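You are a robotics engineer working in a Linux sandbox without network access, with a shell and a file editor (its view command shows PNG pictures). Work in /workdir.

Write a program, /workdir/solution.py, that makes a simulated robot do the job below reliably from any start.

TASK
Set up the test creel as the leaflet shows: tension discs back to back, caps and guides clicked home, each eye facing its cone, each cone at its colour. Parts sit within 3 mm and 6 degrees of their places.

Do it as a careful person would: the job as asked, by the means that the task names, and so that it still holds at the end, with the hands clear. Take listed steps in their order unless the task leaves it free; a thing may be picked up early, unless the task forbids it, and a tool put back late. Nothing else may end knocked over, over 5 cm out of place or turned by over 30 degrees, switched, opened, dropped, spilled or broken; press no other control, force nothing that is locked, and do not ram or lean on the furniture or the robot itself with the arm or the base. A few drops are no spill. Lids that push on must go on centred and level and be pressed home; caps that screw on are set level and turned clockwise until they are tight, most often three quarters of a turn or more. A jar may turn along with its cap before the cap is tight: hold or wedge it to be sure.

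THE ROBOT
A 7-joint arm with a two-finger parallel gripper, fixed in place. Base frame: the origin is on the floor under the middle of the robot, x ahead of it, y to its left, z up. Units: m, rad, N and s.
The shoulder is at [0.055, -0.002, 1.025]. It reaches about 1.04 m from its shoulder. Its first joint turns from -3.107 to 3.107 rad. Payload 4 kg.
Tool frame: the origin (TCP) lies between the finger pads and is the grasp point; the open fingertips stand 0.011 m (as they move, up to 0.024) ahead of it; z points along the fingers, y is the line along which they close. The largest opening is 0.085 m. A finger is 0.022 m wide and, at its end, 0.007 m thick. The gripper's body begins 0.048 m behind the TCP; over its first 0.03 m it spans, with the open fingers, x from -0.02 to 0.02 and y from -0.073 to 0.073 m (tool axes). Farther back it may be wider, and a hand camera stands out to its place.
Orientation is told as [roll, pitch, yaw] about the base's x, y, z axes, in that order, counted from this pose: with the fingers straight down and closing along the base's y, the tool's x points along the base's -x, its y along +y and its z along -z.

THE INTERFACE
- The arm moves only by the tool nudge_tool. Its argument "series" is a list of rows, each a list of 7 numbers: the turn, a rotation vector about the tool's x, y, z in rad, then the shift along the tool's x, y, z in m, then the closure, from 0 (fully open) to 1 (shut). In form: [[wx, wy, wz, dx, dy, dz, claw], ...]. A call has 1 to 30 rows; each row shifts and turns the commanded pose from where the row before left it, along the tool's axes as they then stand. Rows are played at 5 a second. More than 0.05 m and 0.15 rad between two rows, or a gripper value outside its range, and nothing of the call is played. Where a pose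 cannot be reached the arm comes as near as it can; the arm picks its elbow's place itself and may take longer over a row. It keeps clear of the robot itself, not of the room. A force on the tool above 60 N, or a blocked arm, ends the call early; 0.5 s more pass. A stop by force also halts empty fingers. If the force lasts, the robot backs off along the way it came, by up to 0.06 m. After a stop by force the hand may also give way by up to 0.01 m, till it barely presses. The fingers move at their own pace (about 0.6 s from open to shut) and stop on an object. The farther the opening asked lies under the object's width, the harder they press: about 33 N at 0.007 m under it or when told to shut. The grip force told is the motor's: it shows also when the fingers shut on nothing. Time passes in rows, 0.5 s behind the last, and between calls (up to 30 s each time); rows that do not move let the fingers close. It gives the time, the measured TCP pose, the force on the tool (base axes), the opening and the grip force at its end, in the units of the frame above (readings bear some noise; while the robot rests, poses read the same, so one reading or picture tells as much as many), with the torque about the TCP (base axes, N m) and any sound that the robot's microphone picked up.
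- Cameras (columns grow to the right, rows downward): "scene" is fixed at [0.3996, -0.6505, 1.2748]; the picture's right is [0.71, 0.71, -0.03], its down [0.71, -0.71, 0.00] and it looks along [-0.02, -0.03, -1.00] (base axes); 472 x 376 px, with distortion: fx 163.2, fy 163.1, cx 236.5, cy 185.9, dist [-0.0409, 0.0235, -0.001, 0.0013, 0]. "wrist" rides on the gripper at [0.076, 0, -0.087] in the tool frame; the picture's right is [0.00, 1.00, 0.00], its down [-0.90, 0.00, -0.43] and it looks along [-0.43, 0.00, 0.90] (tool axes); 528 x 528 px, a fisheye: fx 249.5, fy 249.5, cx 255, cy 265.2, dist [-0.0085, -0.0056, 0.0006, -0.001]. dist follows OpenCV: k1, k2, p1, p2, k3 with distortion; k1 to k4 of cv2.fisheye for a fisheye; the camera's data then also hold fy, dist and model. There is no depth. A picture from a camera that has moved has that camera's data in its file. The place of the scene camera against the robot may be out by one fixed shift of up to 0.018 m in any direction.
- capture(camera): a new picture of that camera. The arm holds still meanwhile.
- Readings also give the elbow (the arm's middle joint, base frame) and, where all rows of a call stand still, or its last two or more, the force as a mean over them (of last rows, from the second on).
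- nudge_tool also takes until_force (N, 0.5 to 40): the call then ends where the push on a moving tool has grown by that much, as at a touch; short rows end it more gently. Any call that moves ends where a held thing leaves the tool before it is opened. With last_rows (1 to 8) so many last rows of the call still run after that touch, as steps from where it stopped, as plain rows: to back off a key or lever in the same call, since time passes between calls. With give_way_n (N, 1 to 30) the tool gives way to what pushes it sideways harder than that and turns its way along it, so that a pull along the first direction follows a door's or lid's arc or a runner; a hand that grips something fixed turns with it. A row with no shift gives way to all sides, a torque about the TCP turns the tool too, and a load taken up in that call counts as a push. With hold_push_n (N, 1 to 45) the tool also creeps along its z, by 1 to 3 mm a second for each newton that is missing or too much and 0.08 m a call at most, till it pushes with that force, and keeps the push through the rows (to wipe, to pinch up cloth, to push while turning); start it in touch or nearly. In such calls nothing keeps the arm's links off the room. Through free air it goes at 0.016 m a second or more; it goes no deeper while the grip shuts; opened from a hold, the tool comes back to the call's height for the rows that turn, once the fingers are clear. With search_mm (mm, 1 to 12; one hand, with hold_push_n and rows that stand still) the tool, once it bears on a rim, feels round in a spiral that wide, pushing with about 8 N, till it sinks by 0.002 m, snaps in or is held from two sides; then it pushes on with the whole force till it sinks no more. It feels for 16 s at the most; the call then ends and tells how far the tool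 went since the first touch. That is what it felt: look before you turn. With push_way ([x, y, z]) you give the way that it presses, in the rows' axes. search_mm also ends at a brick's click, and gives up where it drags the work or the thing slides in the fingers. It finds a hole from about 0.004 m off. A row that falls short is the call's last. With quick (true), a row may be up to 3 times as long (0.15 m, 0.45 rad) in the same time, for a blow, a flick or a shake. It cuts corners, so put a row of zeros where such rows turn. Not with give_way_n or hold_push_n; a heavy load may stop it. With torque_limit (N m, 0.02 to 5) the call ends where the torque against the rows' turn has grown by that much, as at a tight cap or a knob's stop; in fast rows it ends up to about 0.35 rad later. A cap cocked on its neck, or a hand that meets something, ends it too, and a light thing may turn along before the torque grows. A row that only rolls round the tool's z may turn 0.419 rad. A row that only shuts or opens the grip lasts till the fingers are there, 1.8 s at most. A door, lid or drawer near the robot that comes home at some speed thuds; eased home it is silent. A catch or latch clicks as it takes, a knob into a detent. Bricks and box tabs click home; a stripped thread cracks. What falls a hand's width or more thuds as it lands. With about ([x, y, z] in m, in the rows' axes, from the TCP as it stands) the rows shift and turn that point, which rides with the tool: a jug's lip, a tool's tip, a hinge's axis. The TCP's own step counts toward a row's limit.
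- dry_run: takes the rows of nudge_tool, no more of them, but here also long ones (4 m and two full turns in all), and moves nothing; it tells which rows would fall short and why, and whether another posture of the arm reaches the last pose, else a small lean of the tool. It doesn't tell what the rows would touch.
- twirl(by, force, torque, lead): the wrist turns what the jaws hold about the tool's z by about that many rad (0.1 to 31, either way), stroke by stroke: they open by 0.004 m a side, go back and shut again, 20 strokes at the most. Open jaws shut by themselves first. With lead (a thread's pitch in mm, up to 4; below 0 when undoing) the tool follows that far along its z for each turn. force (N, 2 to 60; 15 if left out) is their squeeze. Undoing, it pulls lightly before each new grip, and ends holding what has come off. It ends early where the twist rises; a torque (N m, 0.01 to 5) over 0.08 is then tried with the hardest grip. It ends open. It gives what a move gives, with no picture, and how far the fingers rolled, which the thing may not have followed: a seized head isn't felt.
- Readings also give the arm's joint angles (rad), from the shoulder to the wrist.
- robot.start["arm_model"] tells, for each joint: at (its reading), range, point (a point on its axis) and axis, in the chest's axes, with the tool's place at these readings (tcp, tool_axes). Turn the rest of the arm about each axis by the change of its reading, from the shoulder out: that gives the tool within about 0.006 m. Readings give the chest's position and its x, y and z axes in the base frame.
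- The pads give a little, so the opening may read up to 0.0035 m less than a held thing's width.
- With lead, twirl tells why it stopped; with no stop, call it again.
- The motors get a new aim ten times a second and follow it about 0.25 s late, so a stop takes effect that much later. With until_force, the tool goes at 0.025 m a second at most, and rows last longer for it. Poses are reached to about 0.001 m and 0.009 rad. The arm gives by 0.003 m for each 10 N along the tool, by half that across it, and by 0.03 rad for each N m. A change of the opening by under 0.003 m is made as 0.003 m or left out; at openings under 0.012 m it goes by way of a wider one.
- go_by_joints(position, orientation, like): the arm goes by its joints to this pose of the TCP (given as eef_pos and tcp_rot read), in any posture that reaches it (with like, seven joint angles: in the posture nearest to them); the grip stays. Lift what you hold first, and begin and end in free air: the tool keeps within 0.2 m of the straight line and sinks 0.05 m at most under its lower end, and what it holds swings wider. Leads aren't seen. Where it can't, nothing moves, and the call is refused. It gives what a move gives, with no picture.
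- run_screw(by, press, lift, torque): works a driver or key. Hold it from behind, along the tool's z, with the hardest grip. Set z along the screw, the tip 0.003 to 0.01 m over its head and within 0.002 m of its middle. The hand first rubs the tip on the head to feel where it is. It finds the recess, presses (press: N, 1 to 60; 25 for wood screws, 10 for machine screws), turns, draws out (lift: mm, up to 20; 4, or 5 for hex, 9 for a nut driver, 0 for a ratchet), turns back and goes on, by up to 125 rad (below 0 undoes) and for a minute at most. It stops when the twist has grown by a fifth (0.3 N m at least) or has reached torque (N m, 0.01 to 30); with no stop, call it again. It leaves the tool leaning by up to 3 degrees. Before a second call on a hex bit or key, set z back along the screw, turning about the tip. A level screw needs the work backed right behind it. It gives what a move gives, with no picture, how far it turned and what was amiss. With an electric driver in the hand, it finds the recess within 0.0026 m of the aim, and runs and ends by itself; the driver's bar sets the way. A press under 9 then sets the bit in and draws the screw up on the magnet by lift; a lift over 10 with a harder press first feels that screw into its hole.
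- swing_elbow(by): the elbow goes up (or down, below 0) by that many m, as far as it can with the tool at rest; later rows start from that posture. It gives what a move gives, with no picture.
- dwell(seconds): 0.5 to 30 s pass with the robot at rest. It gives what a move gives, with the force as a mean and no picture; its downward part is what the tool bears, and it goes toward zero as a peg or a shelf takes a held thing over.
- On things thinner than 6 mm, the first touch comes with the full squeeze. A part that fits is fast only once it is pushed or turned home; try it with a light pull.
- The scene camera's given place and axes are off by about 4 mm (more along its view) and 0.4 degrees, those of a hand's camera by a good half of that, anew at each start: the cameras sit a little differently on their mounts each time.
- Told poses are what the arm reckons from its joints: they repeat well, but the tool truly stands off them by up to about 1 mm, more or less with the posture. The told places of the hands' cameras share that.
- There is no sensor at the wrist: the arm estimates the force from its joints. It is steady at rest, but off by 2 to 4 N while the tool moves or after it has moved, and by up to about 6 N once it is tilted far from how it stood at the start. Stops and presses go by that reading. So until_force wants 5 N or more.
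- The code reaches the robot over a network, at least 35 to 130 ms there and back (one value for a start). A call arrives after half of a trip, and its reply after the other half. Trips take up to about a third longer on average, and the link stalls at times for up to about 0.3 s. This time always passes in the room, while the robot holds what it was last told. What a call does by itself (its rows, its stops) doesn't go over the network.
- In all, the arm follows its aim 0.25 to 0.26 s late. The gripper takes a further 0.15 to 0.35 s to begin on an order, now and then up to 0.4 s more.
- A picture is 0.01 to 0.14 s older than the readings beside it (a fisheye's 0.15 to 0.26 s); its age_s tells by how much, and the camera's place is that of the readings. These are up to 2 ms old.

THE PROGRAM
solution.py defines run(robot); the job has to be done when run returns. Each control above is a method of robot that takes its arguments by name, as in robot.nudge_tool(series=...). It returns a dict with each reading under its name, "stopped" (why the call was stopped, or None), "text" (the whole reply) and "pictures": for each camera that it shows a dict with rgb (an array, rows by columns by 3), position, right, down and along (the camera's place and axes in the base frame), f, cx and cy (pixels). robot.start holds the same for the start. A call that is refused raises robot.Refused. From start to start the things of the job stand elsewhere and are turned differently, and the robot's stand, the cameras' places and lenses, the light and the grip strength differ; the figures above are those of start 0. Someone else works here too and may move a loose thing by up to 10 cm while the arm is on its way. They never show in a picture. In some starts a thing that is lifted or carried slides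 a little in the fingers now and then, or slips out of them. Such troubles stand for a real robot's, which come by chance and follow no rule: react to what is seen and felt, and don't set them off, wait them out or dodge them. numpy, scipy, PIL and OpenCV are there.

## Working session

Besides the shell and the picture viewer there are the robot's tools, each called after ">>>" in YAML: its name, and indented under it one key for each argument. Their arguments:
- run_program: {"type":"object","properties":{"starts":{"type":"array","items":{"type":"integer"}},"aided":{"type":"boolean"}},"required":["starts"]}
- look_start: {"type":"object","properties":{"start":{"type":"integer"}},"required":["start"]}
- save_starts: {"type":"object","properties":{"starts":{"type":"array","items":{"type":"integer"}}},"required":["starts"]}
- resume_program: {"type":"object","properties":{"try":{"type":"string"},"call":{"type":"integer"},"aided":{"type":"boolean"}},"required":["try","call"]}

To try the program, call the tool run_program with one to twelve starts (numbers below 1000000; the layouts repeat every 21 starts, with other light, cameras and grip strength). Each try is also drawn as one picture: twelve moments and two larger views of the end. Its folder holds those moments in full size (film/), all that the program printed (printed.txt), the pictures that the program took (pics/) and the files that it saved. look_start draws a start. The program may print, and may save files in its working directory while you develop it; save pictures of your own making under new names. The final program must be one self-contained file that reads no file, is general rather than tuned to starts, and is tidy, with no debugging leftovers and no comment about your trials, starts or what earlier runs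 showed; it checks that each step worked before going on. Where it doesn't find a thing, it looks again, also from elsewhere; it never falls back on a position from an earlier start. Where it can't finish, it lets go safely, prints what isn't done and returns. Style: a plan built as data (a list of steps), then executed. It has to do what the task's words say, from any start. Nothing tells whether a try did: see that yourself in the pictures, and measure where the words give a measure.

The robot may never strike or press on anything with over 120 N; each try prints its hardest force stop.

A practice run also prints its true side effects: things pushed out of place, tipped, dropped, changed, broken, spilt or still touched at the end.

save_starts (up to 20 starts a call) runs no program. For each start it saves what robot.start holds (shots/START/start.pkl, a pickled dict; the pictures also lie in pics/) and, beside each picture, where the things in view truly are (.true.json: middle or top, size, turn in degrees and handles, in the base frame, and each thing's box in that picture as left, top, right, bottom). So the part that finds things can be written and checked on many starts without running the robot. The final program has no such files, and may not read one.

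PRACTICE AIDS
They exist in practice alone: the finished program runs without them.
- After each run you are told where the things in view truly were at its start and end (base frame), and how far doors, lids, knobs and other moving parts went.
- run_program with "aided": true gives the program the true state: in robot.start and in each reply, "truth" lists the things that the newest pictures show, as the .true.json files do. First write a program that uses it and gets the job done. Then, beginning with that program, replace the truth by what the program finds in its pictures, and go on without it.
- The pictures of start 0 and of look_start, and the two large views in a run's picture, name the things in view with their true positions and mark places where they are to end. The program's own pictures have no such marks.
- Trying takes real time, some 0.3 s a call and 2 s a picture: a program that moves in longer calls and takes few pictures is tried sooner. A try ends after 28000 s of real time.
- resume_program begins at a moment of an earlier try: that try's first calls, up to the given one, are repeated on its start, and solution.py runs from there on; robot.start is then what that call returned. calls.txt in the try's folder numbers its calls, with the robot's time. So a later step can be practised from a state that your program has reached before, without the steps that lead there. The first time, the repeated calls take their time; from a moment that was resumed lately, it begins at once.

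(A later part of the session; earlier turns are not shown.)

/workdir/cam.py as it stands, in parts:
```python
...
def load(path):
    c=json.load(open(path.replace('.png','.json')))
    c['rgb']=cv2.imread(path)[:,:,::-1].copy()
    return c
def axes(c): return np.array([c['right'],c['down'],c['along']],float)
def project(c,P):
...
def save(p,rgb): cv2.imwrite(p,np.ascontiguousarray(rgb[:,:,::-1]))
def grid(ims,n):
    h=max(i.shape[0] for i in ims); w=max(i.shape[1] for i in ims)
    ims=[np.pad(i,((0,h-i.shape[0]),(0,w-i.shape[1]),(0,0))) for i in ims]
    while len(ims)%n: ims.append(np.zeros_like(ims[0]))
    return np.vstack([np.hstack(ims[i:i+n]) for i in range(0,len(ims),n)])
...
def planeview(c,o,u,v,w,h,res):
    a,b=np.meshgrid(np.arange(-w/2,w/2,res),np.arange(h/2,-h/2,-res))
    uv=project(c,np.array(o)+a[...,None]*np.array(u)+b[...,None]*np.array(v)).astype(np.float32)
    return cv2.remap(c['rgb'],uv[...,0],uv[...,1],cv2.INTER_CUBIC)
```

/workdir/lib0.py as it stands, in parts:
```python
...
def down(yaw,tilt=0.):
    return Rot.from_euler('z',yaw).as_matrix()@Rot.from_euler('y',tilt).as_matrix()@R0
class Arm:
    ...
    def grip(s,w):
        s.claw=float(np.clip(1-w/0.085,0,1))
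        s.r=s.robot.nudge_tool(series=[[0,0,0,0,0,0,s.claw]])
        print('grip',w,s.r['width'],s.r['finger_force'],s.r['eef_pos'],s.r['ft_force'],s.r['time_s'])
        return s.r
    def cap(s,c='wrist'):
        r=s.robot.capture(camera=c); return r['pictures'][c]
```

View /workdir/v/a.png

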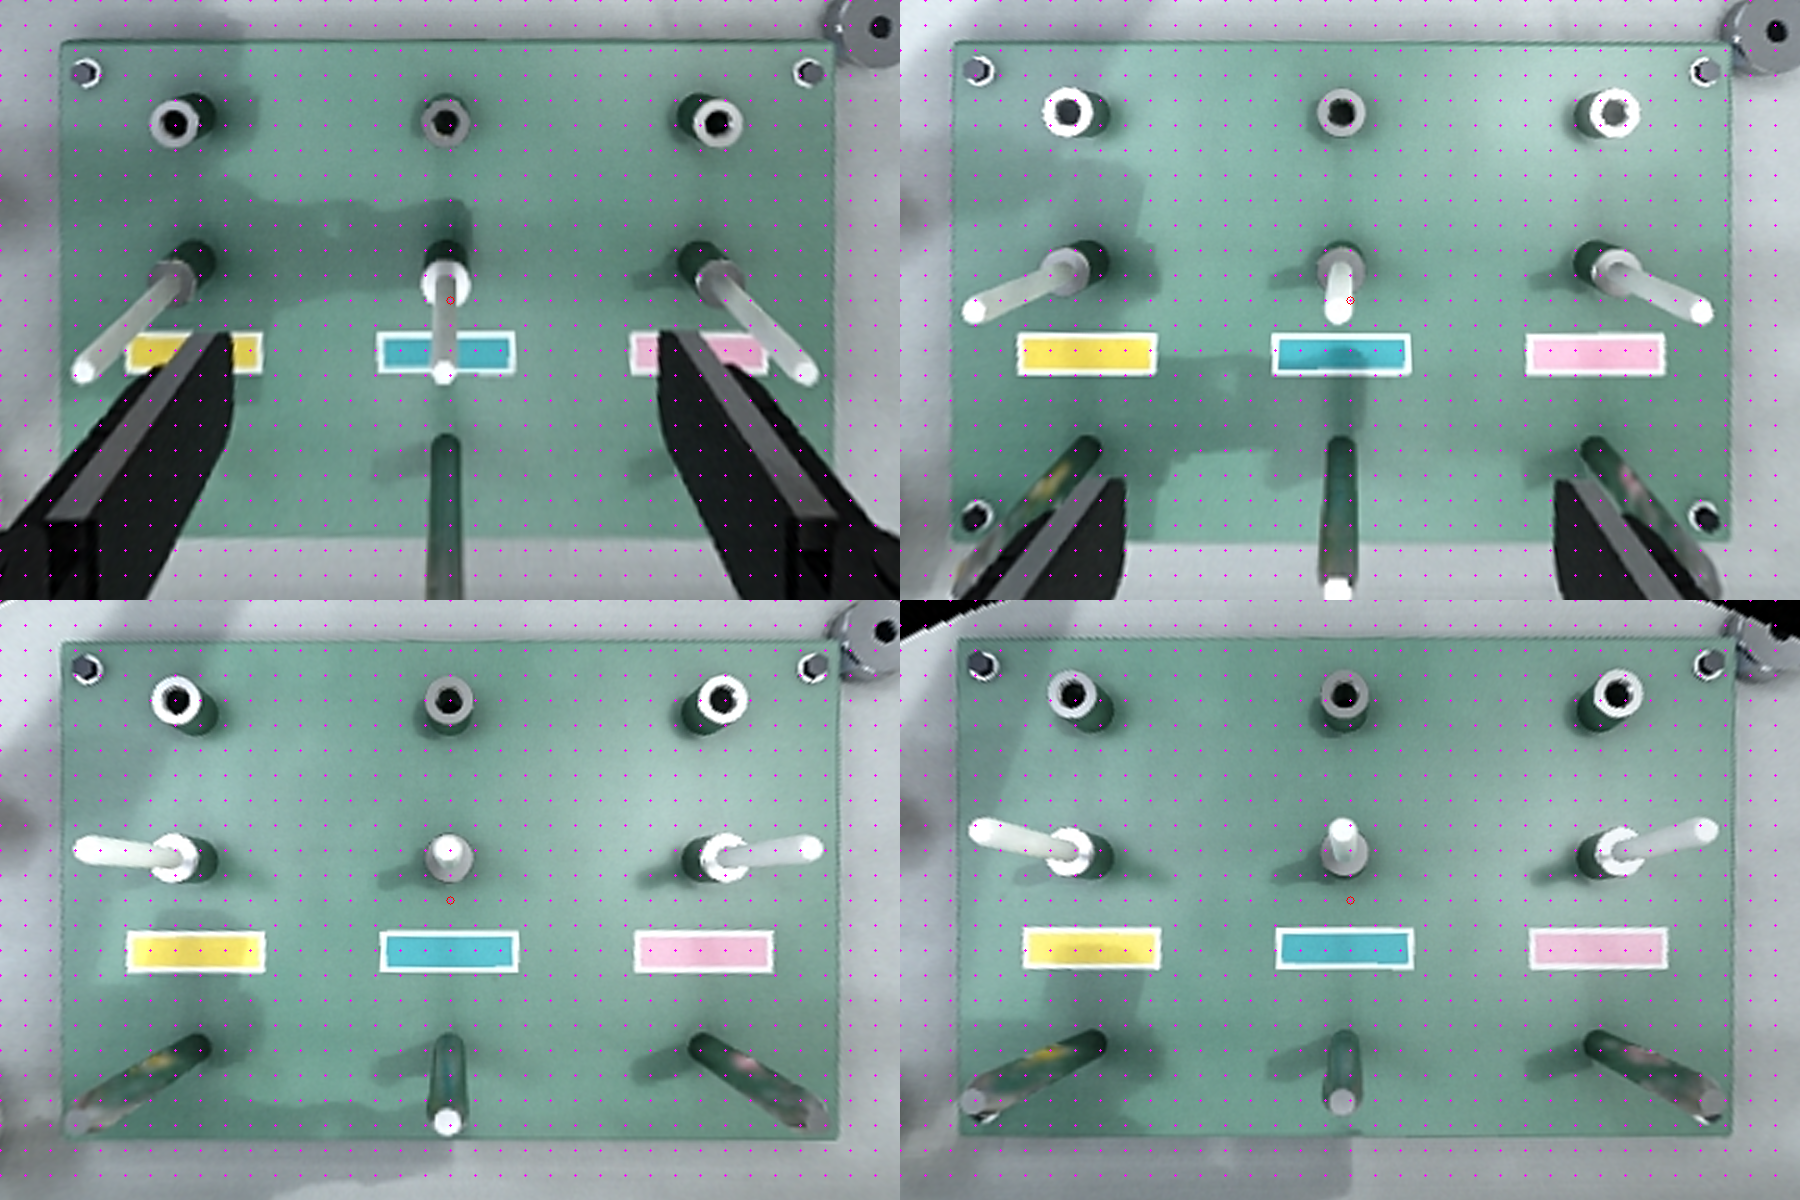

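View /workdir/v/b.png

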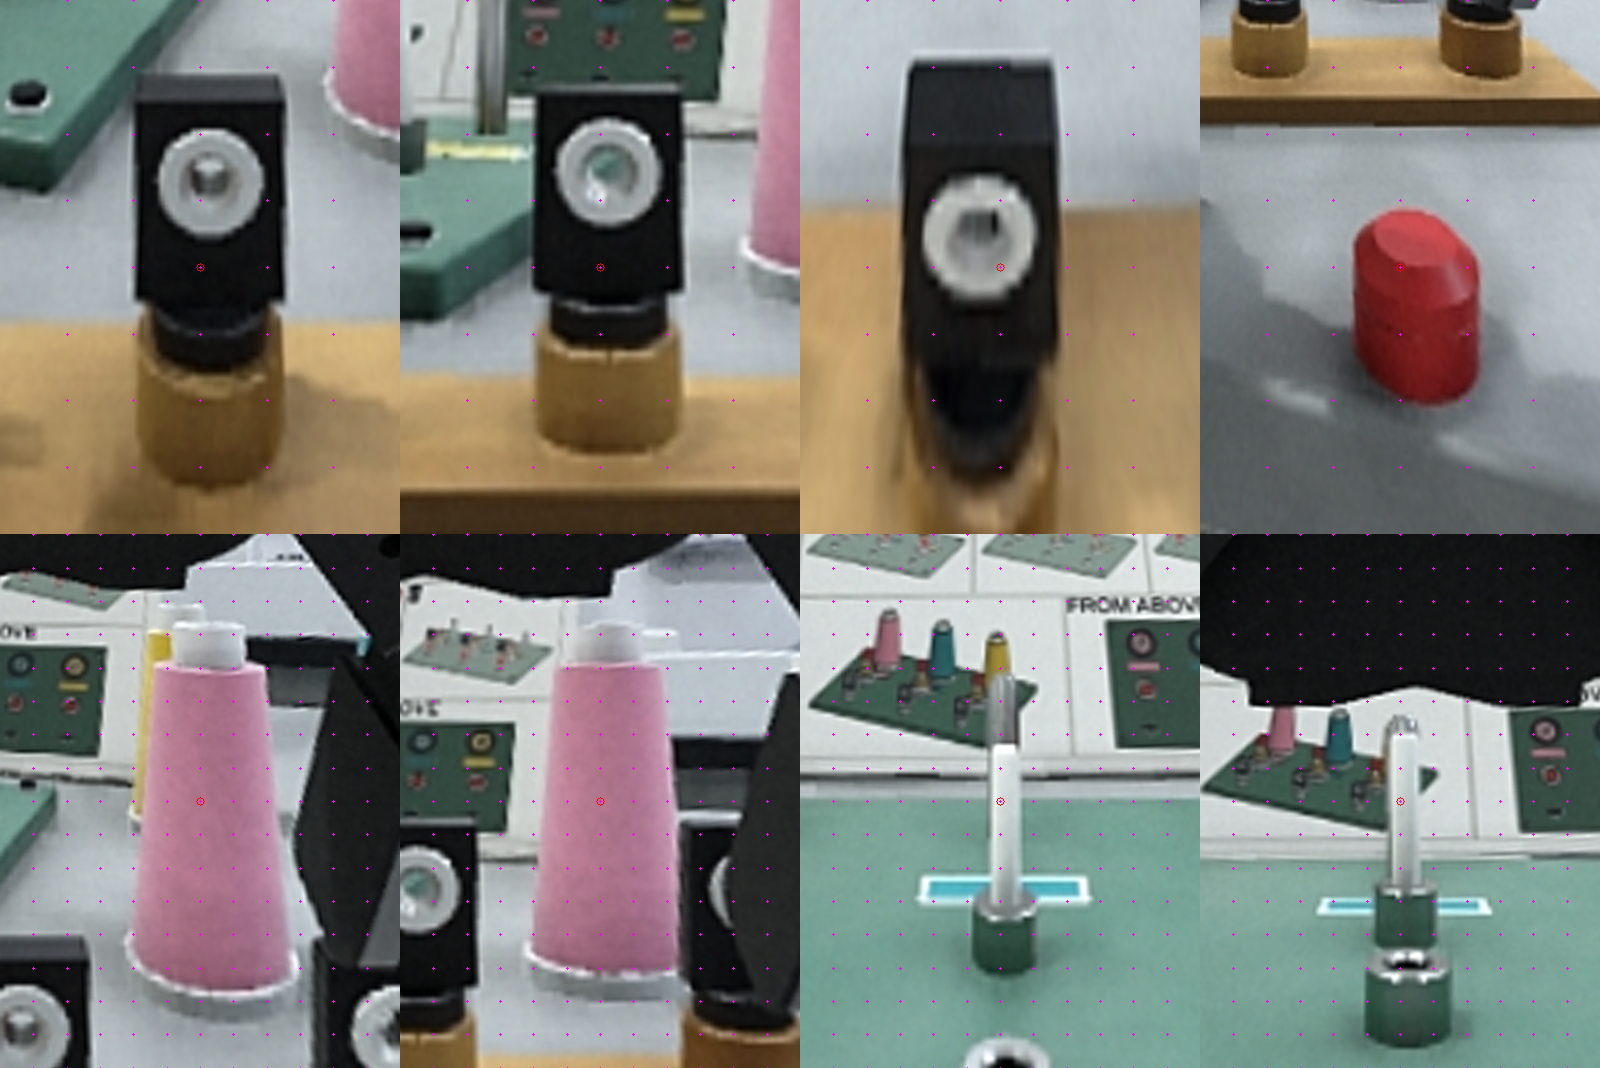

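```bash
cd /workdir; cat >> lib0.py <<'E'
class Arm2(Arm):
    def __init__(s,robot):
        super().__init__(robot); s.cp=s.p; s.cR=s.R
    def move(s,p,R=None,step=0.04,quiet=False,**kw):
        R=s.cR if R is None else R
        rows=s.rows(p,R,step,s.cp,s.cR)
        for i in range(0,len(rows),30):
            s.r=s.robot.nudge_tool(series=rows[i:i+30],**kw)
            if s.r['stopped']: break
        s.cp,s.cR=np.array(p,float),R
        e=s.p-np.array(p)
        extra={k:v for k,v in s.r.items() if k not in ('stopped','text','time_s','eef_pos','tcp_rot','ft_force','wrist_torque','width','finger_force','joint angles','elbow',"joints allow a turn about the tool's z of",'chest position','chest axes','pictures','truth')}
        if not quiet or s.r['stopped'] or extra: print('mv',np.round(p,4),'e',np.round(e*1000,1),'r',np.round(1000*Rot.from_matrix(R.T@s.R).as_rotvec()),s.r['stopped'],'F',s.r['ft_force'],'w',s.r['width'],'t',s.r['time_s'],extra or '')
        if s.r['stopped']: s.cp,s.cR=s.p,s.R
        return s.r
E
cat lib0.py > solution.py; cat >> solution.py <<'E'
def run(robot):
    a=Arm2(robot)
    y=3*np.pi/4
    a.r=robot.go_by_joints(position=[0.40,-0.40,1.0],orientation=[0,0,y],like=[-0.85,0.6,0,1.2,0,1.3,0]); print(a.r['text'])
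    a.cp,a.cR=np.array([.4,-.4,1.0]),down(y)
    a.move(a.cp); a.cap()
    a.move([.44,-.44,.86]); a.cap(); a.move(a.cp); a.cap(); a.move(a.cp)
    for i in range(4): a.move(a.cp+[.0003,0,0])
    for i in range(4): a.move(a.cp-[.0003,0,0])
    for i in range(3): a.move(a.cp+[0,.0005,0])
    for z in (.86,.96):
      for dy in (-2.4,-1.2,0,1.2,2.4)[::1 if z<.9 else -1]:
        a.move([.46,-.46,z],down(y+dy)); a.move(a.cp,quiet=True); a.cap()
        if z>.9: a.cap('scene')
    a.move([.44,-.44,.88],down(y,0))
    for t in (0.5,-0.3):
        a.move([.44,-.44,.88],down(y,t)); a.move(a.cp,quiet=True); a.cap()
    a.move([.34,-.38,.85],down(y))
    for w in (.085,.06,.04,.02,0):
        a.move([.34,-.38,.775],down(y)); a.grip(w)
        a.move([.34,-.38,.745],step=.002,until_force=6); print(a.r['eef_pos'])
        if w==.085: print(a.r['text'])
        a.move(a.cp)
    a.move([.34,-.38,.85],down(y)); a.grip(.045)
    a.move([.36,-.50,1.0],down(y))
    a.move([.44,-.69,1.08],down(y,np.pi/2)@Rot.from_euler('z',np.pi/2).as_matrix()); a.move(a.cp); a.cap('scene'); print(a.r['text'])
    a.move([.44,-.69,1.08],down(y,np.pi/2)); a.move(a.cp); a.cap('scene'); print(a.r['text'])
    a.grip(.02);a.cap('scene')
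    a.move([.36,-.50,1.0],down(y,.5))
    a.move([.34,-.52,1.05],down(y,2.4)); a.cap()
E
```

```text
(no output)
```

>>> run_program:
  starts: [0]

```text
start 0: the program ran to its end; ended at 113 s after 96 calls; force stops 0; side effects: none; picture: runs/006_start0/film.png
truly, at the start (base frame, m): tension disc middle [0.649, -0.127, 0.744], turned -124.0 degrees; tension disc middle [0.75, -0.273, 0.744], turned -154.0 degrees; tension weight middle [0.44, -0.236, 0.748], turned -168.0 degrees; pink sample cone middle [0.287, -0.615, 0.792], turned -34.0 degrees; tension disc middle [0.579, -0.137, 0.744], turned -124.0 degrees; tension disc middle [0.6, -0.23, 0.744], turned 33.0 degrees; tension weight middle [0.648, -0.058, 0.748], turned -58.0 degrees; teal sample cone middle [0.333, -0.769, 0.792], turned 169.0 degrees; tension disc middle [0.528, -0.279, 0.744], turned -165.0 degrees; tension disc middle [0.391, -0.309, 0.744], turned -19.0 degrees; tension weight middle [0.485, -0.19, 0.748], turned -97.0 degrees; yellow sample cone middle [0.394, -0.697, 0.792], turned 135.0 degrees; post cap middle [0.143, -0.496, 0.748], turned -50.0 degrees; eye guide middle [0.252, -0.463, 0.774], turned -118.0 degrees; post cap middle [0.109, -0.665, 0.748], turned -179.0 degrees; eye guide middle [0.223, -0.516, 0.774], turned -118.0 degrees
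truly, at the end (base frame, m): tension disc middle [0.649, -0.127, 0.744], turned -124.0 degrees; tension disc middle [0.75, -0.273, 0.744], turned -154.0 degrees; tension weight middle [0.44, -0.236, 0.748], turned -168.0 degrees; pink sample cone middle [0.287, -0.615, 0.792], turned -34.0 degrees; tension disc middle [0.579, -0.137, 0.744], turned -124.0 degrees; tension disc middle [0.6, -0.23, 0.744], turned 33.0 degrees; tension weight middle [0.648, -0.058, 0.748], turned -58.0 degrees; teal sample cone middle [0.333, -0.769, 0.792], turned 169.0 degrees; tension disc middle [0.528, -0.279, 0.744], turned -165.0 degrees; tension disc middle [0.391, -0.309, 0.744], turned -19.0 degrees; tension weight middle [0.485, -0.19, 0.748], turned -97.0 degrees; yellow sample cone middle [0.394, -0.697, 0.792], turned 135.0 degrees; post cap middle [0.143, -0.496, 0.748], turned -50.0 degrees; eye guide middle [0.252, -0.463, 0.774], turned -118.0 degrees; post cap middle [0.109, -0.665, 0.748], turned -179.0 degrees; eye guide middle [0.223, -0.516, 0.774], turned -118.0 degrees
9, 0.2, -0.9] 87.3
mv [ 0.34  -0.38   0.745] e [ 0.7  0.5 19. ] r [ 0. -7.  3.] stopped in row 8: the force on the tool changed by as much as was asked; the commanded pose now lies on the row's line, as far along as the tool got F [0.3, 0.2, 2.4] w 0.0 t 89.4 {'stopped in row 8': "the force on the tool changed by as much as was asked; the commanded pose now lies on the row's line, as far along as the tool got"}
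[0.3407, -0.3795, 0.764]
mv [ 0.3407 -0.3795  0.764 ] e [0. 0. 0.] r [0. 0. 0.] None F [0.3, 0.1, 2.1] w 0.0 t 90.2 {'mean force': [0.18, 0.13, 2.25]}
mv [ 0.34 -0.38  0.85] e [-0.5  1.   0.7] r [-0.  1.  3.] None F [0.4, 0.5, -2.6] w 0.0 t 91.3 
grip 0.045 0.0449 0.1 [0.3392, -0.3797, 0.8501] [0.0, 0.0, -0.7] 92.7
mv [ 0.36 -0.5   1.  ] e [-1.6  1.3  0.4] r [ 2. -1.  3.] None F [0.7, 0.4, -1.4] w 0.0449 t 94.3 
mv [ 0.44 -0.69  1.08] e [-1.5  1.   0.2] r [ 3. -2.  0.] None F [1.8, 2.4, 1.0] w 0.0449 t 99.5 
mv [ 0.44 -0.69  1.08] e [-1.5  1.   0.4] r [ 3. -2.  0.] None F [1.9, 2.5, 1.0] w 0.0449 t 101.0 {'mean force': [1.83, 2.49, 1.07]}
time_s: 101.0
eef_pos: [0.4385, -0.689, 1.0804]
tcp_rot: [-1.574, 0.0, 0.787]
ft_force: [1.9, 2.5, 1.0]
mean force: [1.83, 2.49, 1.07]
wrist_torque: [-0.36, 0.3, -0.41]
width: 0.0449
finger_force: 0.0
joint angles: [-1.833, 1.749, -1.944, 1.646, -0.394, -0.642, 0.663]
elbow: [-0.0612, -0.3969, 0.956]
joints allow a turn about the tool's z of: [4.712, -6.283]
chest position: [0.0, -0.0001, 1.0248]
chest axes: [[1.0, 0.0, 0.0], [0.0, 1.0, 0.0], [0.0, 0.0, 1.0]]
mv [ 0.44 -0.69  1.08] e [-1.   1.6  0.9] r [ 2. -0.  0.] None F [3.0, 1.5, -0.8] w 0.0449 t 104.1 
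mv [ 0.44 -0.69  1.08] e [-1.7  0.6  1.1] r [ 7.  0. -0.] None F [3.2, 1.5, -1.2] w 0.0449 t 104.8 {'mean force': [3.11, 1.38, -1.35]}
time_s: 104.8
eef_pos: [0.4383, -0.6894, 1.0811]
tcp_rot: [-0.028, 1.571, 2.335]
ft_force: [3.2, 1.5, -1.2]
mean force: [3.11, 1.38, -1.35]
wrist_torque: [-0.51, 0.09, -0.59]
width: 0.0449
finger_force: 0.0
joint angles: [-1.895, 1.374, -1.459, 1.642, 0.028, -0.522, 1.321]
elbow: [-0.0822, -0.3861, 1.1132]
joints allow a turn about the tool's z of: [6.283, -5.934]
chest position: [0.0, -0.0001, 1.0248]
chest axes: [[1.0, 0.0, 0.0], [0.0, 1.0, 0.0], [0.0, 0.0, 1.0]]
grip 0.02 0.0196 0.0 [0.4383, -0.6893, 1.0812] [3.3, 1.5, -1.3] 106.1
mv [ 0.36 -0.5   1.  ] e [-1.3  1.6  0.9] r [-1.  4.  2.] None F [1.4, 0.8, 0.5] w 0.0196 t 108.9 
mv [ 0.34 -0.52  1.05] e [-1.6  1.   0.2] r [-4.  2. -3.] None F [2.8, 1.0, -1.1] w 0.0196 t 113.3
```

```bash
cd /workdir; sed -e "s/{'stopped.*//; s/stopped in row.*got/STOP/; s/{'mean.*//" runs/006_start0/printed.txt | grep -v -e chest -e elbow | head -92 | cut -c1-130; python3 -c "
from cam import *
import glob
fs=sorted(glob.glob('runs/006_start0/pics/*_scene.png'))
cs=[load(f) for f in fs]
u=np.array([1,1,0])/2**.5; v=np.array([-1,1,0])/2**.5
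def gr(o,res,step=0.01):
    o=o.copy();h,w=o.shape[:2]
    for x in np.arange(w/2%(step/res),w,step/res):
        for y in np.arange(h/2%(step/res),h,step/res): cv2.circle(o,(int(round(x)),int(round(y))),1,(255,0,255),-1)
    cv2.circle(o,(w//2,h//2),4,(255,0,0),1)
    return o
g=lambda o:(255*(o/255.)**.55).astype(np.uint8)
ims=[gr(g(planeview(c,np.array([.4385,-.689,1.081])+v*.1,u,v,.26,.30,.0005)),.0005) for c in cs[-3:]]
ims+=[g(cs[2]['rgb']),g(cs[4]['rgb']),load(sorted(glob.glob('runs/006_start0/pics/*_wrist.png'))[-1])['rgb']]
save('v/a.png',grid(ims,3))
"
```

```text
time_s: 6.5
eef_pos: [0.4005, -0.3998, 1.0002]
tcp_rot: [-0.002, -0.002, 2.356]
ft_force: [-0.1, 0.4, 0.1]
wrist_torque: [-0.13, 0.01, 0.05]
width: 0.0852
finger_force: 0.0
joint angles: [-0.876, 0.55, -0.012, 1.258, 0.005, 1.335, 0.079]
mv [ 0.4 -0.4  1. ] e [0.4 0.1 0.4] r [2. 0. 2.] None F [-0.1, 0.4, 0.1] w 0.0852 t 7.3 
mv [ 0.44 -0.44  0.86] e [-0.1 -0.3 -0.3] r [ 2. -2.  2.] None F [0.1, 0.7, 0.2] w 0.0852 t 8.7 
mv [ 0.44 -0.44  0.86] e [-0.5  0.  -0.2] r [2. 0. 2.] None F [0.6, 0.2, -1.0] w 0.0852 t 9.6 
mv [ 0.44 -0.44  0.86] e [-0.5  0.  -0.2] r [2. 0. 2.] None F [0.7, 0.1, -1.1] w 0.0852 t 10.4 
mv [ 0.4403 -0.44    0.86  ] e [-0.8  0.  -0.2] r [2. 0. 2.] None F [0.6, 0.1, -1.0] w 0.0852 t 11.2 
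mv [ 0.4406 -0.44    0.86  ] e [ 0.4  0.2 -0.4] r [2. 0. 2.] None F [0.4, -0.4, -0.6] w 0.0852 t 12.0 
mv [ 0.4409 -0.44    0.86  ] e [-0.   0.1 -0.3] r [2. 0. 2.] None F [0.6, -0.4, -0.6] w 0.0852 t 12.7 
mv [ 0.4412 -0.44    0.86  ] e [-0.3  0.1 -0.3] r [2. 0. 2.] None F [0.5, -0.4, -0.5] w 0.0852 t 13.5 
mv [ 0.4409 -0.44    0.86  ] e [-0.   0.1 -0.3] r [2. 0. 2.] None F [0.4, -0.3, -0.6] w 0.0852 t 14.3 
mv [ 0.4406 -0.44    0.86  ] e [ 0.3  0.1 -0.3] r [2. 0. 2.] None F [0.4, -0.4, -0.4] w 0.0852 t 15.1 
mv [ 0.4403 -0.44    0.86  ] e [ 0.6  0.1 -0.3] r [2. 0. 2.] None F [0.5, -0.3, -0.4] w 0.0852 t 15.8 
mv [ 0.44 -0.44  0.86] e [-0.7  0.   0.1] r [2. 0. 2.] None F [1.3, 0.2, -0.2] w 0.0852 t 16.6 
mv [ 0.44   -0.4395  0.86  ] e [ 0.3  0.5 -0.1] r [2. 0. 2.] None F [1.1, -0.8, -0.4] w 0.0852 t 17.4 
mv [ 0.44  -0.439  0.86 ] e [ 0.2 -0.1  0. ] r [2. 0. 2.] None F [1.1, -0.7, -0.4] w 0.0852 t 18.1 
mv [ 0.44   -0.4385  0.86  ] e [-0.7 -0.1 -0.1] r [2. 0. 2.] None F [1.6, -1.3, -0.8] w 0.0852 t 18.9 
mv [ 0.46 -0.46  0.86] e [-0.1  0.5 -0.4] r [-0.  2.  0.] None F [-0.1, 0.8, 0.3] w 0.0852 t 23.2 
mv [ 0.46 -0.46  0.86] e [ 0.1  0.8 -0.4] r [-0.  2.  0.] None F [-0.3, 0.8, 0.3] w 0.0852 t 23.9 
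mv [ 0.46 -0.46  0.86] e [ 0.   0.6 -0.1] r [-2.  2.  1.] None F [1.2, 0.7, -0.9] w 0.0852 t 26.4 
mv [ 0.46 -0.46  0.86] e [0.1 0.7 0. ] r [-0.  2.  4.] None F [1.3, 0.8, -0.9] w 0.0852 t 27.2 
mv [ 0.46 -0.46  0.86] e [0.3 0.8 0.1] r [-4.  2. -5.] None F [0.8, 0.0, -0.1] w 0.0852 t 29.6 
mv [ 0.46 -0.46  0.86] e [0.1 0.7 0. ] r [-4.  2. -2.] None F [0.7, 0.0, 0.0] w 0.0852 t 30.4 
mv [ 0.46 -0.46  0.86] e [-0.1  0.3  0.2] r [ 1. -5.  1.] None F [-0.3, -0.2, -0.8] w 0.0852 t 32.8 
mv [ 0.46 -0.46  0.86] e [ 0.1  0.4 -0.2] r [ 1. -5.  3.] None F [-0.2, -0.2, -1.1] w 0.0852 t 33.6 
mv [ 0.46 -0.46  0.86] e [-0.5  0.5 -0.3] r [-2. -2. -1.] None F [0.8, 0.6, 0.1] w 0.0852 t 36.1 
mv [ 0.46 -0.46  0.86] e [-0.5  0.4 -0.1] r [ 0. -2.  2.] None F [0.8, 0.5, 0.0] w 0.0852 t 36.8 
mv [ 0.46 -0.46  0.96] e [-0.2  0.8  0.2] r [-2. -2.  2.] None F [-0.6, -0.4, -1.8] w 0.0852 t 38.1 
mv [ 0.46 -0.46  0.96] e [-0.3  0.3  0.1] r [ 0. -2.  2.] None F [-0.1, -0.1, -1.5] w 0.0852 t 38.9 
mv [ 0.46 -0.46  0.96] e [0.2 0.5 0.6] r [ 3. -0. -1.] None F [0.8, 0.5, -0.4] w 0.0852 t 41.4 
mv [ 0.46 -0.46  0.96] e [-0.1  0.3  0.6] r [ 2. -0. -4.] None F [0.8, 0.6, -0.4] w 0.0852 t 42.1 
mv [ 0.46 -0.46  0.96] e [0.5 0.5 0. ] r [ 0. -3.  5.] None F [-0.2, 0.5, -0.6] w 0.0852 t 44.7 
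mv [ 0.46 -0.46  0.96] e [0.1 0.2 0.1] r [ 0. -2.  2.] None F [-0.3, 0.3, -0.4] w 0.0852 t 45.5 
mv [ 0.46 -0.46  0.96] e [-0.5  0.6  0.1] r [4. 0. 2.] None F [1.6, -0.2, -0.4] w 0.0852 t 48.0 
mv [ 0.46 -0.46  0.96] e [-0.4  0.6  0.2] r [ 3. -0. -1.] None F [1.5, -0.1, -0.6] w 0.0852 t 48.8 
mv [ 0.46 -0.46  0.96] e [0.2 1.  0.4] r [ 2. -4.  1.] None F [0.8, -0.1, -0.6] w 0.0852 t 51.3 
mv [ 0.46 -0.46  0.96] e [0.  0.7 0.5] r [ 2. -3. -2.] None F [0.8, -0.2, -0.6] w 0.0852 t 52.1 
mv [ 0.44 -0.44  0.88] e [-0.4  0.8  0.8] r [ 4. -4. -2.] None F [-0.4, 0.0, 0.1] w 0.0852 t 56.4 
mv [ 0.44 -0.44  0.88] e [-0.1  1.1  1.1] r [ 3. -2. -2.] None F [0.7, 2.1, -0.5] w 0.0852 t 57.9 
mv [ 0.44 -0.44  0.88] e [-0.1  0.9  0.7] r [ 4. -4. -3.] None F [0.7, 2.3, -0.4] w 0.0852 t 58.6 
mv [ 0.44 -0.44  0.88] e [-0.4  0.9  1.2] r [-1.  2. -2.] None F [1.5, 0.0, -0.5] w 0.0852 t 60.8 
mv [ 0.44 -0.44  0.88] e [-0.4  0.7  0.5] r [-1.  2. -2.] None F [1.5, -0.1, -0.6] w 0.0852 t 61.5 
mv [ 0.34 -0.38  0.85] e [-0.1  1.1  1.4] r [-5.  2. -4.] None F [1.1, -0.3, -2.4] w 0.0852 t 63.3 
mv [ 0.34  -0.38   0.775] e [0.1 0.5 0.7] r [-3. -1. -4.] None F [0.4, 0.2, -0.5] w 0.0852 t 64.3 
grip 0.085 0.0852 0.0 [0.3398, -0.3792, 0.7759] [0.7, -0.4, -0.5] 65.1
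mv [ 0.34  -0.38   0.745] e [0.  0.4 5.8] r [ 0.  0. -6.] STOP F [0.9, 0.2, 0.7] w 0.0852 t 68.9 
[0.34, -0.3796, 0.7508]
time_s: 68.9
eef_pos: [0.34, -0.3796, 0.7508]
tcp_rot: [0.0, 0.0, 2.362]
ft_force: [0.9, 0.2, 0.7]
wrist_torque: [-0.14, 0.19, 0.0]
width: 0.0852
finger_force: 0.1
joint angles: [-0.986, 0.789, -0.075, 1.766, 0.096, 0.588, 0.073]
joints allow a turn about the tool's z of: [4.189, -3.84]
STOP
mv [ 0.34   -0.3796  0.7508] e [ 0.  -0.1  0. ] r [0. 0. 0.] None F [1.0, 0.2, 0.5] w 0.0852 t 69.7 
mv [ 0.34  -0.38   0.775] e [-0.2  0.3  0.1] r [-0.  2.  3.] None F [0.3, -0.5, -0.9] w 0.0852 t 70.4 
grip 0.06 0.0604 0.1 [0.3397, -0.3797, 0.775] [0.3, -0.5, -0.8] 71.8
mv [ 0.34  -0.38   0.745] e [-0.5  0.1 13.9] r [0. 0. 3.] STOP F [-0.2, 0.1, 0.8] w 0.0604 t 74.7 
[0.3395, -0.3799, 0.7589]
mv [ 0.3395 -0.3799  0.7589] e [0.1 0.  0. ] r [-0.  2.  0.] None F [-0.1, 0.1, 0.5] w 0.06 t 75.4 
mv [ 0.34  -0.38   0.775] e [-0.2  0.   0.4] r [-0.  2.  3.] None F [0.8, 0.4, -1.8] w 0.0604 t 76.2 
grip 0.04 0.0405 0.0 [0.3401, -0.3798, 0.7753] [0.7, 0.6, -2.0] 77.4
mv [ 0.34  -0.38   0.745] e [ 0.3 -0.1 17.4] r [-0.  2.  3.] STOP F [0.0, 0.1, 1.3] w 0.0405 t 79.6 
[0.3403, -0.3801, 0.7624]
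mv [ 0.3403 -0.3801  0.7624] e [ 0.1 -0.1  0. ] r [0. 0. 0.] None F [0.2, 0.0, 0.9] w 0.0405 t 80.4 
mv [ 0.34  -0.38   0.775] e [-0.1  0.3 -0.1] r [-0.  2.  3.] None F [0.5, 0.9, -1.5] w 0.0405 t 81.2 
grip 0.02 0.0204 0.0 [0.3399, -0.3798, 0.7749] [0.9, 0.5, -1.7] 82.4
mv [ 0.34  -0.38   0.745] e [-0.1 -0.4 19.1] r [ 0.  2. -5.] STOP F [1.1, -0.1, 0.2] w 0.0204 t 84.6 
[0.3399, -0.3804, 0.7641]
mv [ 0.3399 -0.3804  0.7641] e [-0.1  0.1  0. ] r [0. 0. 0.] None F [1.0, 0.0, -0.1] w 0.0204 t 85.3 
mv [ 0.34  -0.38   0.775] e [0.2 0.9 0.1] r [ 0. -7.  3.] None F [0.8, 0.4, -1.0] w 0.0204 t 86.1 
grip 0 0.0 24.5 [0.3403, -0.3792, 0.7751] [0.9, 0.2, -0.9] 87.3
mv [ 0.34  -0.38   0.745] e [ 0.7  0.5 19. ] r [ 0. -7.  3.] STOP F [0.3, 0.2, 2.4] w 0.0 t 89.4 
[0.3407, -0.3795, 0.764]
mv [ 0.3407 -0.3795  0.764 ] e [0. 0. 0.] r [0. 0. 0.] None F [0.3, 0.1, 2.1] w 0.0 t 90.2 
mv [ 0.34 -0.38  0.85] e [-0.5  1.   0.7] r [-0.  1.  3.] None F [0.4, 0.5, -2.6] w 0.0 t 91.3 
grip 0.045 0.0449 0.1 [0.3392, -0.3797, 0.8501] [0.0, 0.0, -0.7] 92.7
mv [ 0.36 -0.5   1.  ] e [-1.6  1.3  0.4] r [ 2. -1.  3.] None F [0.7, 0.4, -1.4] w 0.0449 t 94.3 
mv [ 0.44 -0.69  1.08] e [-1.5  1.   0.2] r [ 3. -2.  0.] None F [1.8, 2.4, 1.0] w 0.0449 t 99.5 
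mv [ 0.44 -0.69  1.08] e [-1.5  1.   0.4] r [ 3. -2.  0.] None F [1.9, 2.5, 1.0] w 0.0449 t 101.0 
time_s: 101.0
eef_pos: [0.4385, -0.689, 1.0804]
tcp_rot: [-1.574, 0.0, 0.787]
```

View /workdir/v/a.png

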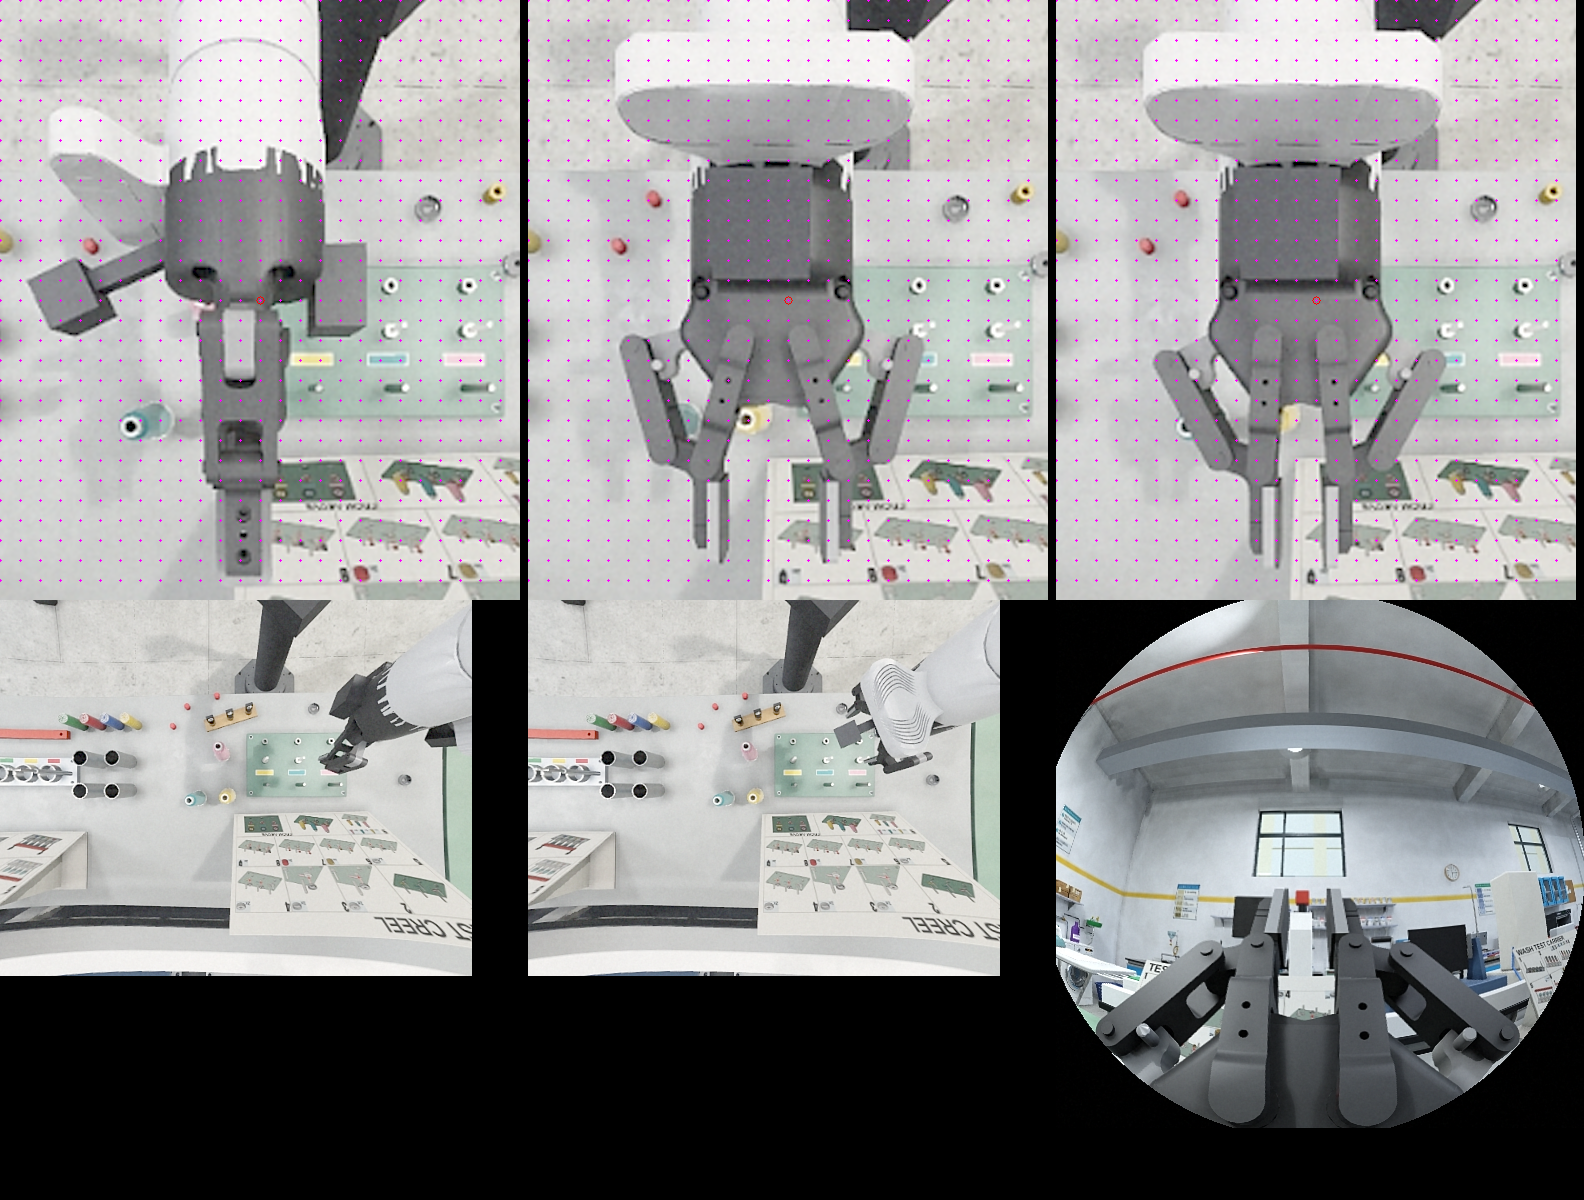

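```bash
cd /workdir; cat > geo.py <<'E'
from cam import *
import glob
from scipy.optimize import least_squares
from scipy.spatial.transform import Rotation as Rot
fs=sorted(glob.glob('runs/006_start0/pics/*_wrist.png'))[2:-1]
cs=[load(f) for f in fs]; print(len(cs))
names=['ly','lw','lh','sy','sz','sro','sri','py','hz','hr','tz','tr','gy','gz','gr','bx','by','by0','f','cx','cy']
g0=np.array([-.025,.0275,.008,.07,.015,.009,.005,.012,.018,.009,.06,.0025,-.062,.07,.003,.155,.1,0,0,0,0])
def circ(c,r,n):
    a=np.arange(n)*2*np.pi/n; N=np.c_[np.cos(a),np.sin(a),0*a]; return np.array(c)+r*N,N
def rect(c,w,h,n,m):
    P=[];N=[]
    for s in (-1,1):
        for t in np.linspace(-.85,.85,n): P.append([t*w,s*h,0]);N.append([0,s,0])
        for t in np.linspace(-.6,.6,m): P.append([s*w,t*h,0]);N.append([s,0,0])
    return np.array(c)+np.array(P),np.array(N,float)
def model(g):
    d=dict(zip(names,g)); out=[]
    for x in (-.1,0,.1):
        out.append((*rect([x,d['ly'],0],d['lw'],d['lh'],12,4),-1,0))
        out.append((*circ([x,d['sy'],d['sz']],d['sro'],20),-1,1))
        out.append((*circ([x,d['sy'],d['sz']],d['sri'],16),1,2))
        out.append((*circ([x,d['py'],d['hz']],d['hr'],20),-1,3))
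    out.append((*rect([0,d['by0'],0],d['bx'],d['by'],20,14),1,6))
    return np.vstack([o[0] for o in out]),np.vstack([o[1] for o in out]),np.concatenate([[o[2]]*len(o[0]) for o in out]),np.concatenate([[o[3]]*len(o[0]) for o in out])
Rb=Rot.from_euler('z',np.pi/4).as_matrix(); pb=np.array([.48,-.48,.752])+Rb@[-.002,.004,0]
def proj(c,x,g,P):
    c2=dict(c); c2['f']+=g[-3]*1e3;c2['fy']+=g[-3]*1e3;c2['cx']+=g[-2]*1e3;c2['cy']+=g[-1]*1e3
    return project(c2,(P@Rot.from_rotvec(x[3:]).as_matrix().T+x[:3])@Rb.T+pb)
def search(c,uv,n,pol,reach):
    im=c['rgb'].astype(np.float32).min(2)
    t=np.arange(-reach-1,reach+1.01,.25)
    p=(uv[:,None]+t[None,:,None]*n[:,None]).astype(np.float32)
    pr=cv2.remap(im,p[...,0],p[...,1],cv2.INTER_CUBIC)
    s=(pr[:,6:]-pr[:,:-6])*pol[:,None]; t=t[3:-3]
    k=np.clip((s*np.exp(-.5*(t/reach)**2)).argmax(1),1,len(t)-2); i=np.arange(len(k))
    a,b,cc=s[i,k-1],s[i,k],s[i,k+1]
    return t[k]+.25*np.clip(.5*(a-cc)/np.minimum(a-2*b+cc,-1e-6),-1,1),b
X=np.zeros((len(cs),6)); g=g0.copy()
for it,reach in enumerate((6,4,3,2,1.5,1.5)):
    P,N,pol,kind=model(g); obs=[]
    for c,x in zip(cs,X):
        uv=proj(c,x,g,P); T=proj(c,x,g,P+1e-4*np.cross([0,0,1],N))-uv; n=np.c_[T[:,1],-T[:,0]]; n/=np.linalg.norm(n,axis=1)[:,None]
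        n*=np.sign(((proj(c,x,g,P+1e-4*N)-uv)*n).sum(1))[:,None]
        o,s=search(c,uv,n,pol,reach); obs.append((uv+o[:,None]*n,n,(s>20)*np.where(kind==6,.3,1)))
    def res(v):
        gg=v[:len(g)];XX=v[len(g):].reshape(-1,6);P=model(gg)[0]
        return np.concatenate([((proj(c,x,gg,P)-q)*n).sum(1)*w for c,x,(q,n,w) in zip(cs,XX,obs)]+[(gg-g0)*(1e5 if it==0 else 10)])
    r=least_squares(res,np.r_[g,X.ravel()],loss='cauchy',f_scale=reach/5,x_scale=1e-3,max_nfev=15)
    g=r.x[:len(g)];X=r.x[len(g):].reshape(-1,6)
R=r.fun[:-len(g)].reshape(len(cs),-1)
print({n:round(v*1e3,2) for n,v in zip(names,g.tolist())})
print([round(float(np.median(abs(R[:,kind==k][R[:,kind==k]!=0]))),3) for k in (0,1,2,3,6)])
pickle.dump((fs,X,g,Rb,pb),open('geo.pkl','wb'))
# hand-eye
def cams(v):
    out=[]
    for c,x in zip(cs,X):
        A=axes(c); Rw=Rb@Rot.from_rotvec(x[3:]).as_matrix(); pw=Rb@x[:3]+pb
        Rc=A@Rw; pc=A@(pw-c['position'])
        E=Rot.from_rotvec(v[3:6]).as_matrix()
        out.append(np.r_[(A.T@(E@pc+v[:3])+c['position']-v[6:9])*1e3,Rot.from_matrix(A.T@E@Rc@Rot.from_euler('z',-v[9]).as_matrix()).as_rotvec()*1e3])
    return np.array(out)
r=least_squares(lambda v:(cams(v)*[1,1,1,.15,.15,.15]).ravel(),np.r_[np.zeros(6),pb,np.pi/4])
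np.set_printoptions(suppress=True,precision=2)
print(r.x*1e3);print(cams(r.x))
E
time python3 geo.py
```

```text
14
{'ly': -24.27, 'lw': 27.29, 'lh': 8.29, 'sy': 69.54, 'sz': 14.16, 'sro': 8.77, 'sri': 4.7, 'py': 11.61, 'hz': 15.6, 'hr': 8.7, 'tz': 60.0, 'tr': 2.5, 'gy': -62.0, 'gz': 70.0, 'gr': 3.0, 'bx': 153.77, 'by': 99.05, 'by0': 0.12, 'f': 0.67, 'cx': 0.37, 'cy': 1.68}
[0.135, 0.178, 0.283, 0.231, 0.074]
[   2.32   -0.08    0.46  -14.57    0.61    0.1   478.06 -477.17  754.08
  785.1 ]
[[  0.13  -0.16   1.19  -5.86  -5.31   0.59]
 [ -0.1   -0.07  -0.21  -1.78  -1.82   0.07]
 [ -0.07   0.01   0.09  -7.5   -9.61  -0.6 ]
 [ -0.18   0.09  -0.25  -1.01  -6.33  -0.34]
 [ -0.16   0.04   0.03  -3.28  -2.07   0.53]
 [ -0.03  -0.04  -0.09  -9.3   -4.23  -0.  ]
 [  0.06   0.21   0.02  -8.3   -4.16  -0.74]
 [ -0.02  -0.03  -0.18  -9.23  -4.54  -0.95]
 [ -0.11  -0.02  -0.06  -9.93  -3.34   0.07]
 [  0.2    0.16  -0.15  -8.61  -6.81   0.61]
 [  0.32  -0.13  -0.13  -4.01  -7.1   -0.31]
 [  0.16  -0.05  -0.2   -9.11 -10.37  -0.36]
 [  0.03   0.12   0.14  -7.24  -3.45   0.83]
 [ -0.24  -0.13  -0.21  -5.19  -5.41   0.6 ]]
real	0m12.958s
user	0m21.486s
sys	0m0.205s
```

```bash
cd /workdir; sed -i 's/(gg-g0)\*(1e5 if it==0 else 10)/(gg-g0)*(1e5 if it==0 else np.r_[[10]*18,[1e6]*3])/; s/c2=dict(c); c2.*/c2=c/' geo.py; python3 geo.py; cat > geo2.py <<'E'
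from cam import *
from scipy.spatial.transform import Rotation as Rot
fs,X,g,Rb,pb=pickle.load(open('geo.pkl','rb'))
def boardcam(i):
    c=load(fs[i]);x=X[i];Rw=Rb@Rot.from_rotvec(x[3:]).as_matrix(); pw=Rb@x[:3]+pb
    c['position']=Rw.T@(c['position']-pw)
    for k in ('right','down','along'): c[k]=Rw.T@c[k]
    return c
def gr(o,res,step=0.005):
    o=o.copy();h,w=o.shape[:2]
    for x in np.arange(w/2%(step/res),w,step/res):
        for y in np.arange(h/2%(step/res),h,step/res): cv2.circle(o,(int(round(x)),int(round(y))),1,(255,0,255),-1)
    cv2.circle(o,(w//2,h//2),4,(255,0,0),1)
    return o
ims=[]
for o in ([0,.012,.058],[0,-.062,.07],[0,.07,.014]):
    for i in (1,2,3,4,6,12,13):
        ims.append(gr(planeview(boardcam(i),o,[1,0,0],[0,1,0],.025,.025,.0001),.0001))
save('v/a.png',grid(ims,7))
E
python3 geo2.py
```

```text
14
{'ly': -24.27, 'lw': 27.29, 'lh': 8.29, 'sy': 69.53, 'sz': 14.13, 'sro': 8.77, 'sri': 4.7, 'py': 11.6, 'hz': 15.51, 'hr': 8.7, 'tz': 60.0, 'tr': 2.5, 'gy': -62.0, 'gz': 70.0, 'gr': 3.0, 'bx': 153.83, 'by': 99.03, 'by0': 0.15, 'f': -0.0, 'cx': -0.0, 'cy': 0.0}
[0.138, 0.183, 0.282, 0.229, 0.066]
[   2.23   -0.42    1.14   -9.09   -0.5    -0.09  478.06 -477.16  754.18
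  785.3 ]
[[  0.13  -0.14   1.09  -6.26  -5.45   0.57]
 [ -0.09  -0.06  -0.31  -2.39  -2.21   0.16]
 [ -0.07   0.01  -0.03  -7.92 -10.55  -0.39]
 [ -0.18   0.08  -0.37  -0.92  -7.44  -0.51]
 [ -0.14   0.04  -0.04  -3.86  -2.46   0.57]
 [ -0.02  -0.03  -0.24 -10.26  -3.78   0.07]
 [  0.06   0.2   -0.09  -8.81  -4.25  -0.84]
 [ -0.01  -0.03  -0.01  -9.5   -5.13  -1.09]
 [ -0.1   -0.03   0.09 -10.56  -3.81   0.18]
 [  0.2    0.13   0.05  -9.04  -7.68   0.57]
 [  0.29  -0.15   0.02  -4.63  -8.01  -0.53]
 [  0.15  -0.05  -0.06  -9.65 -10.92  -0.23]
 [  0.01   0.12   0.12  -6.8   -3.05   0.89]
 [ -0.24  -0.09  -0.23  -6.48  -6.19   0.59]]
```

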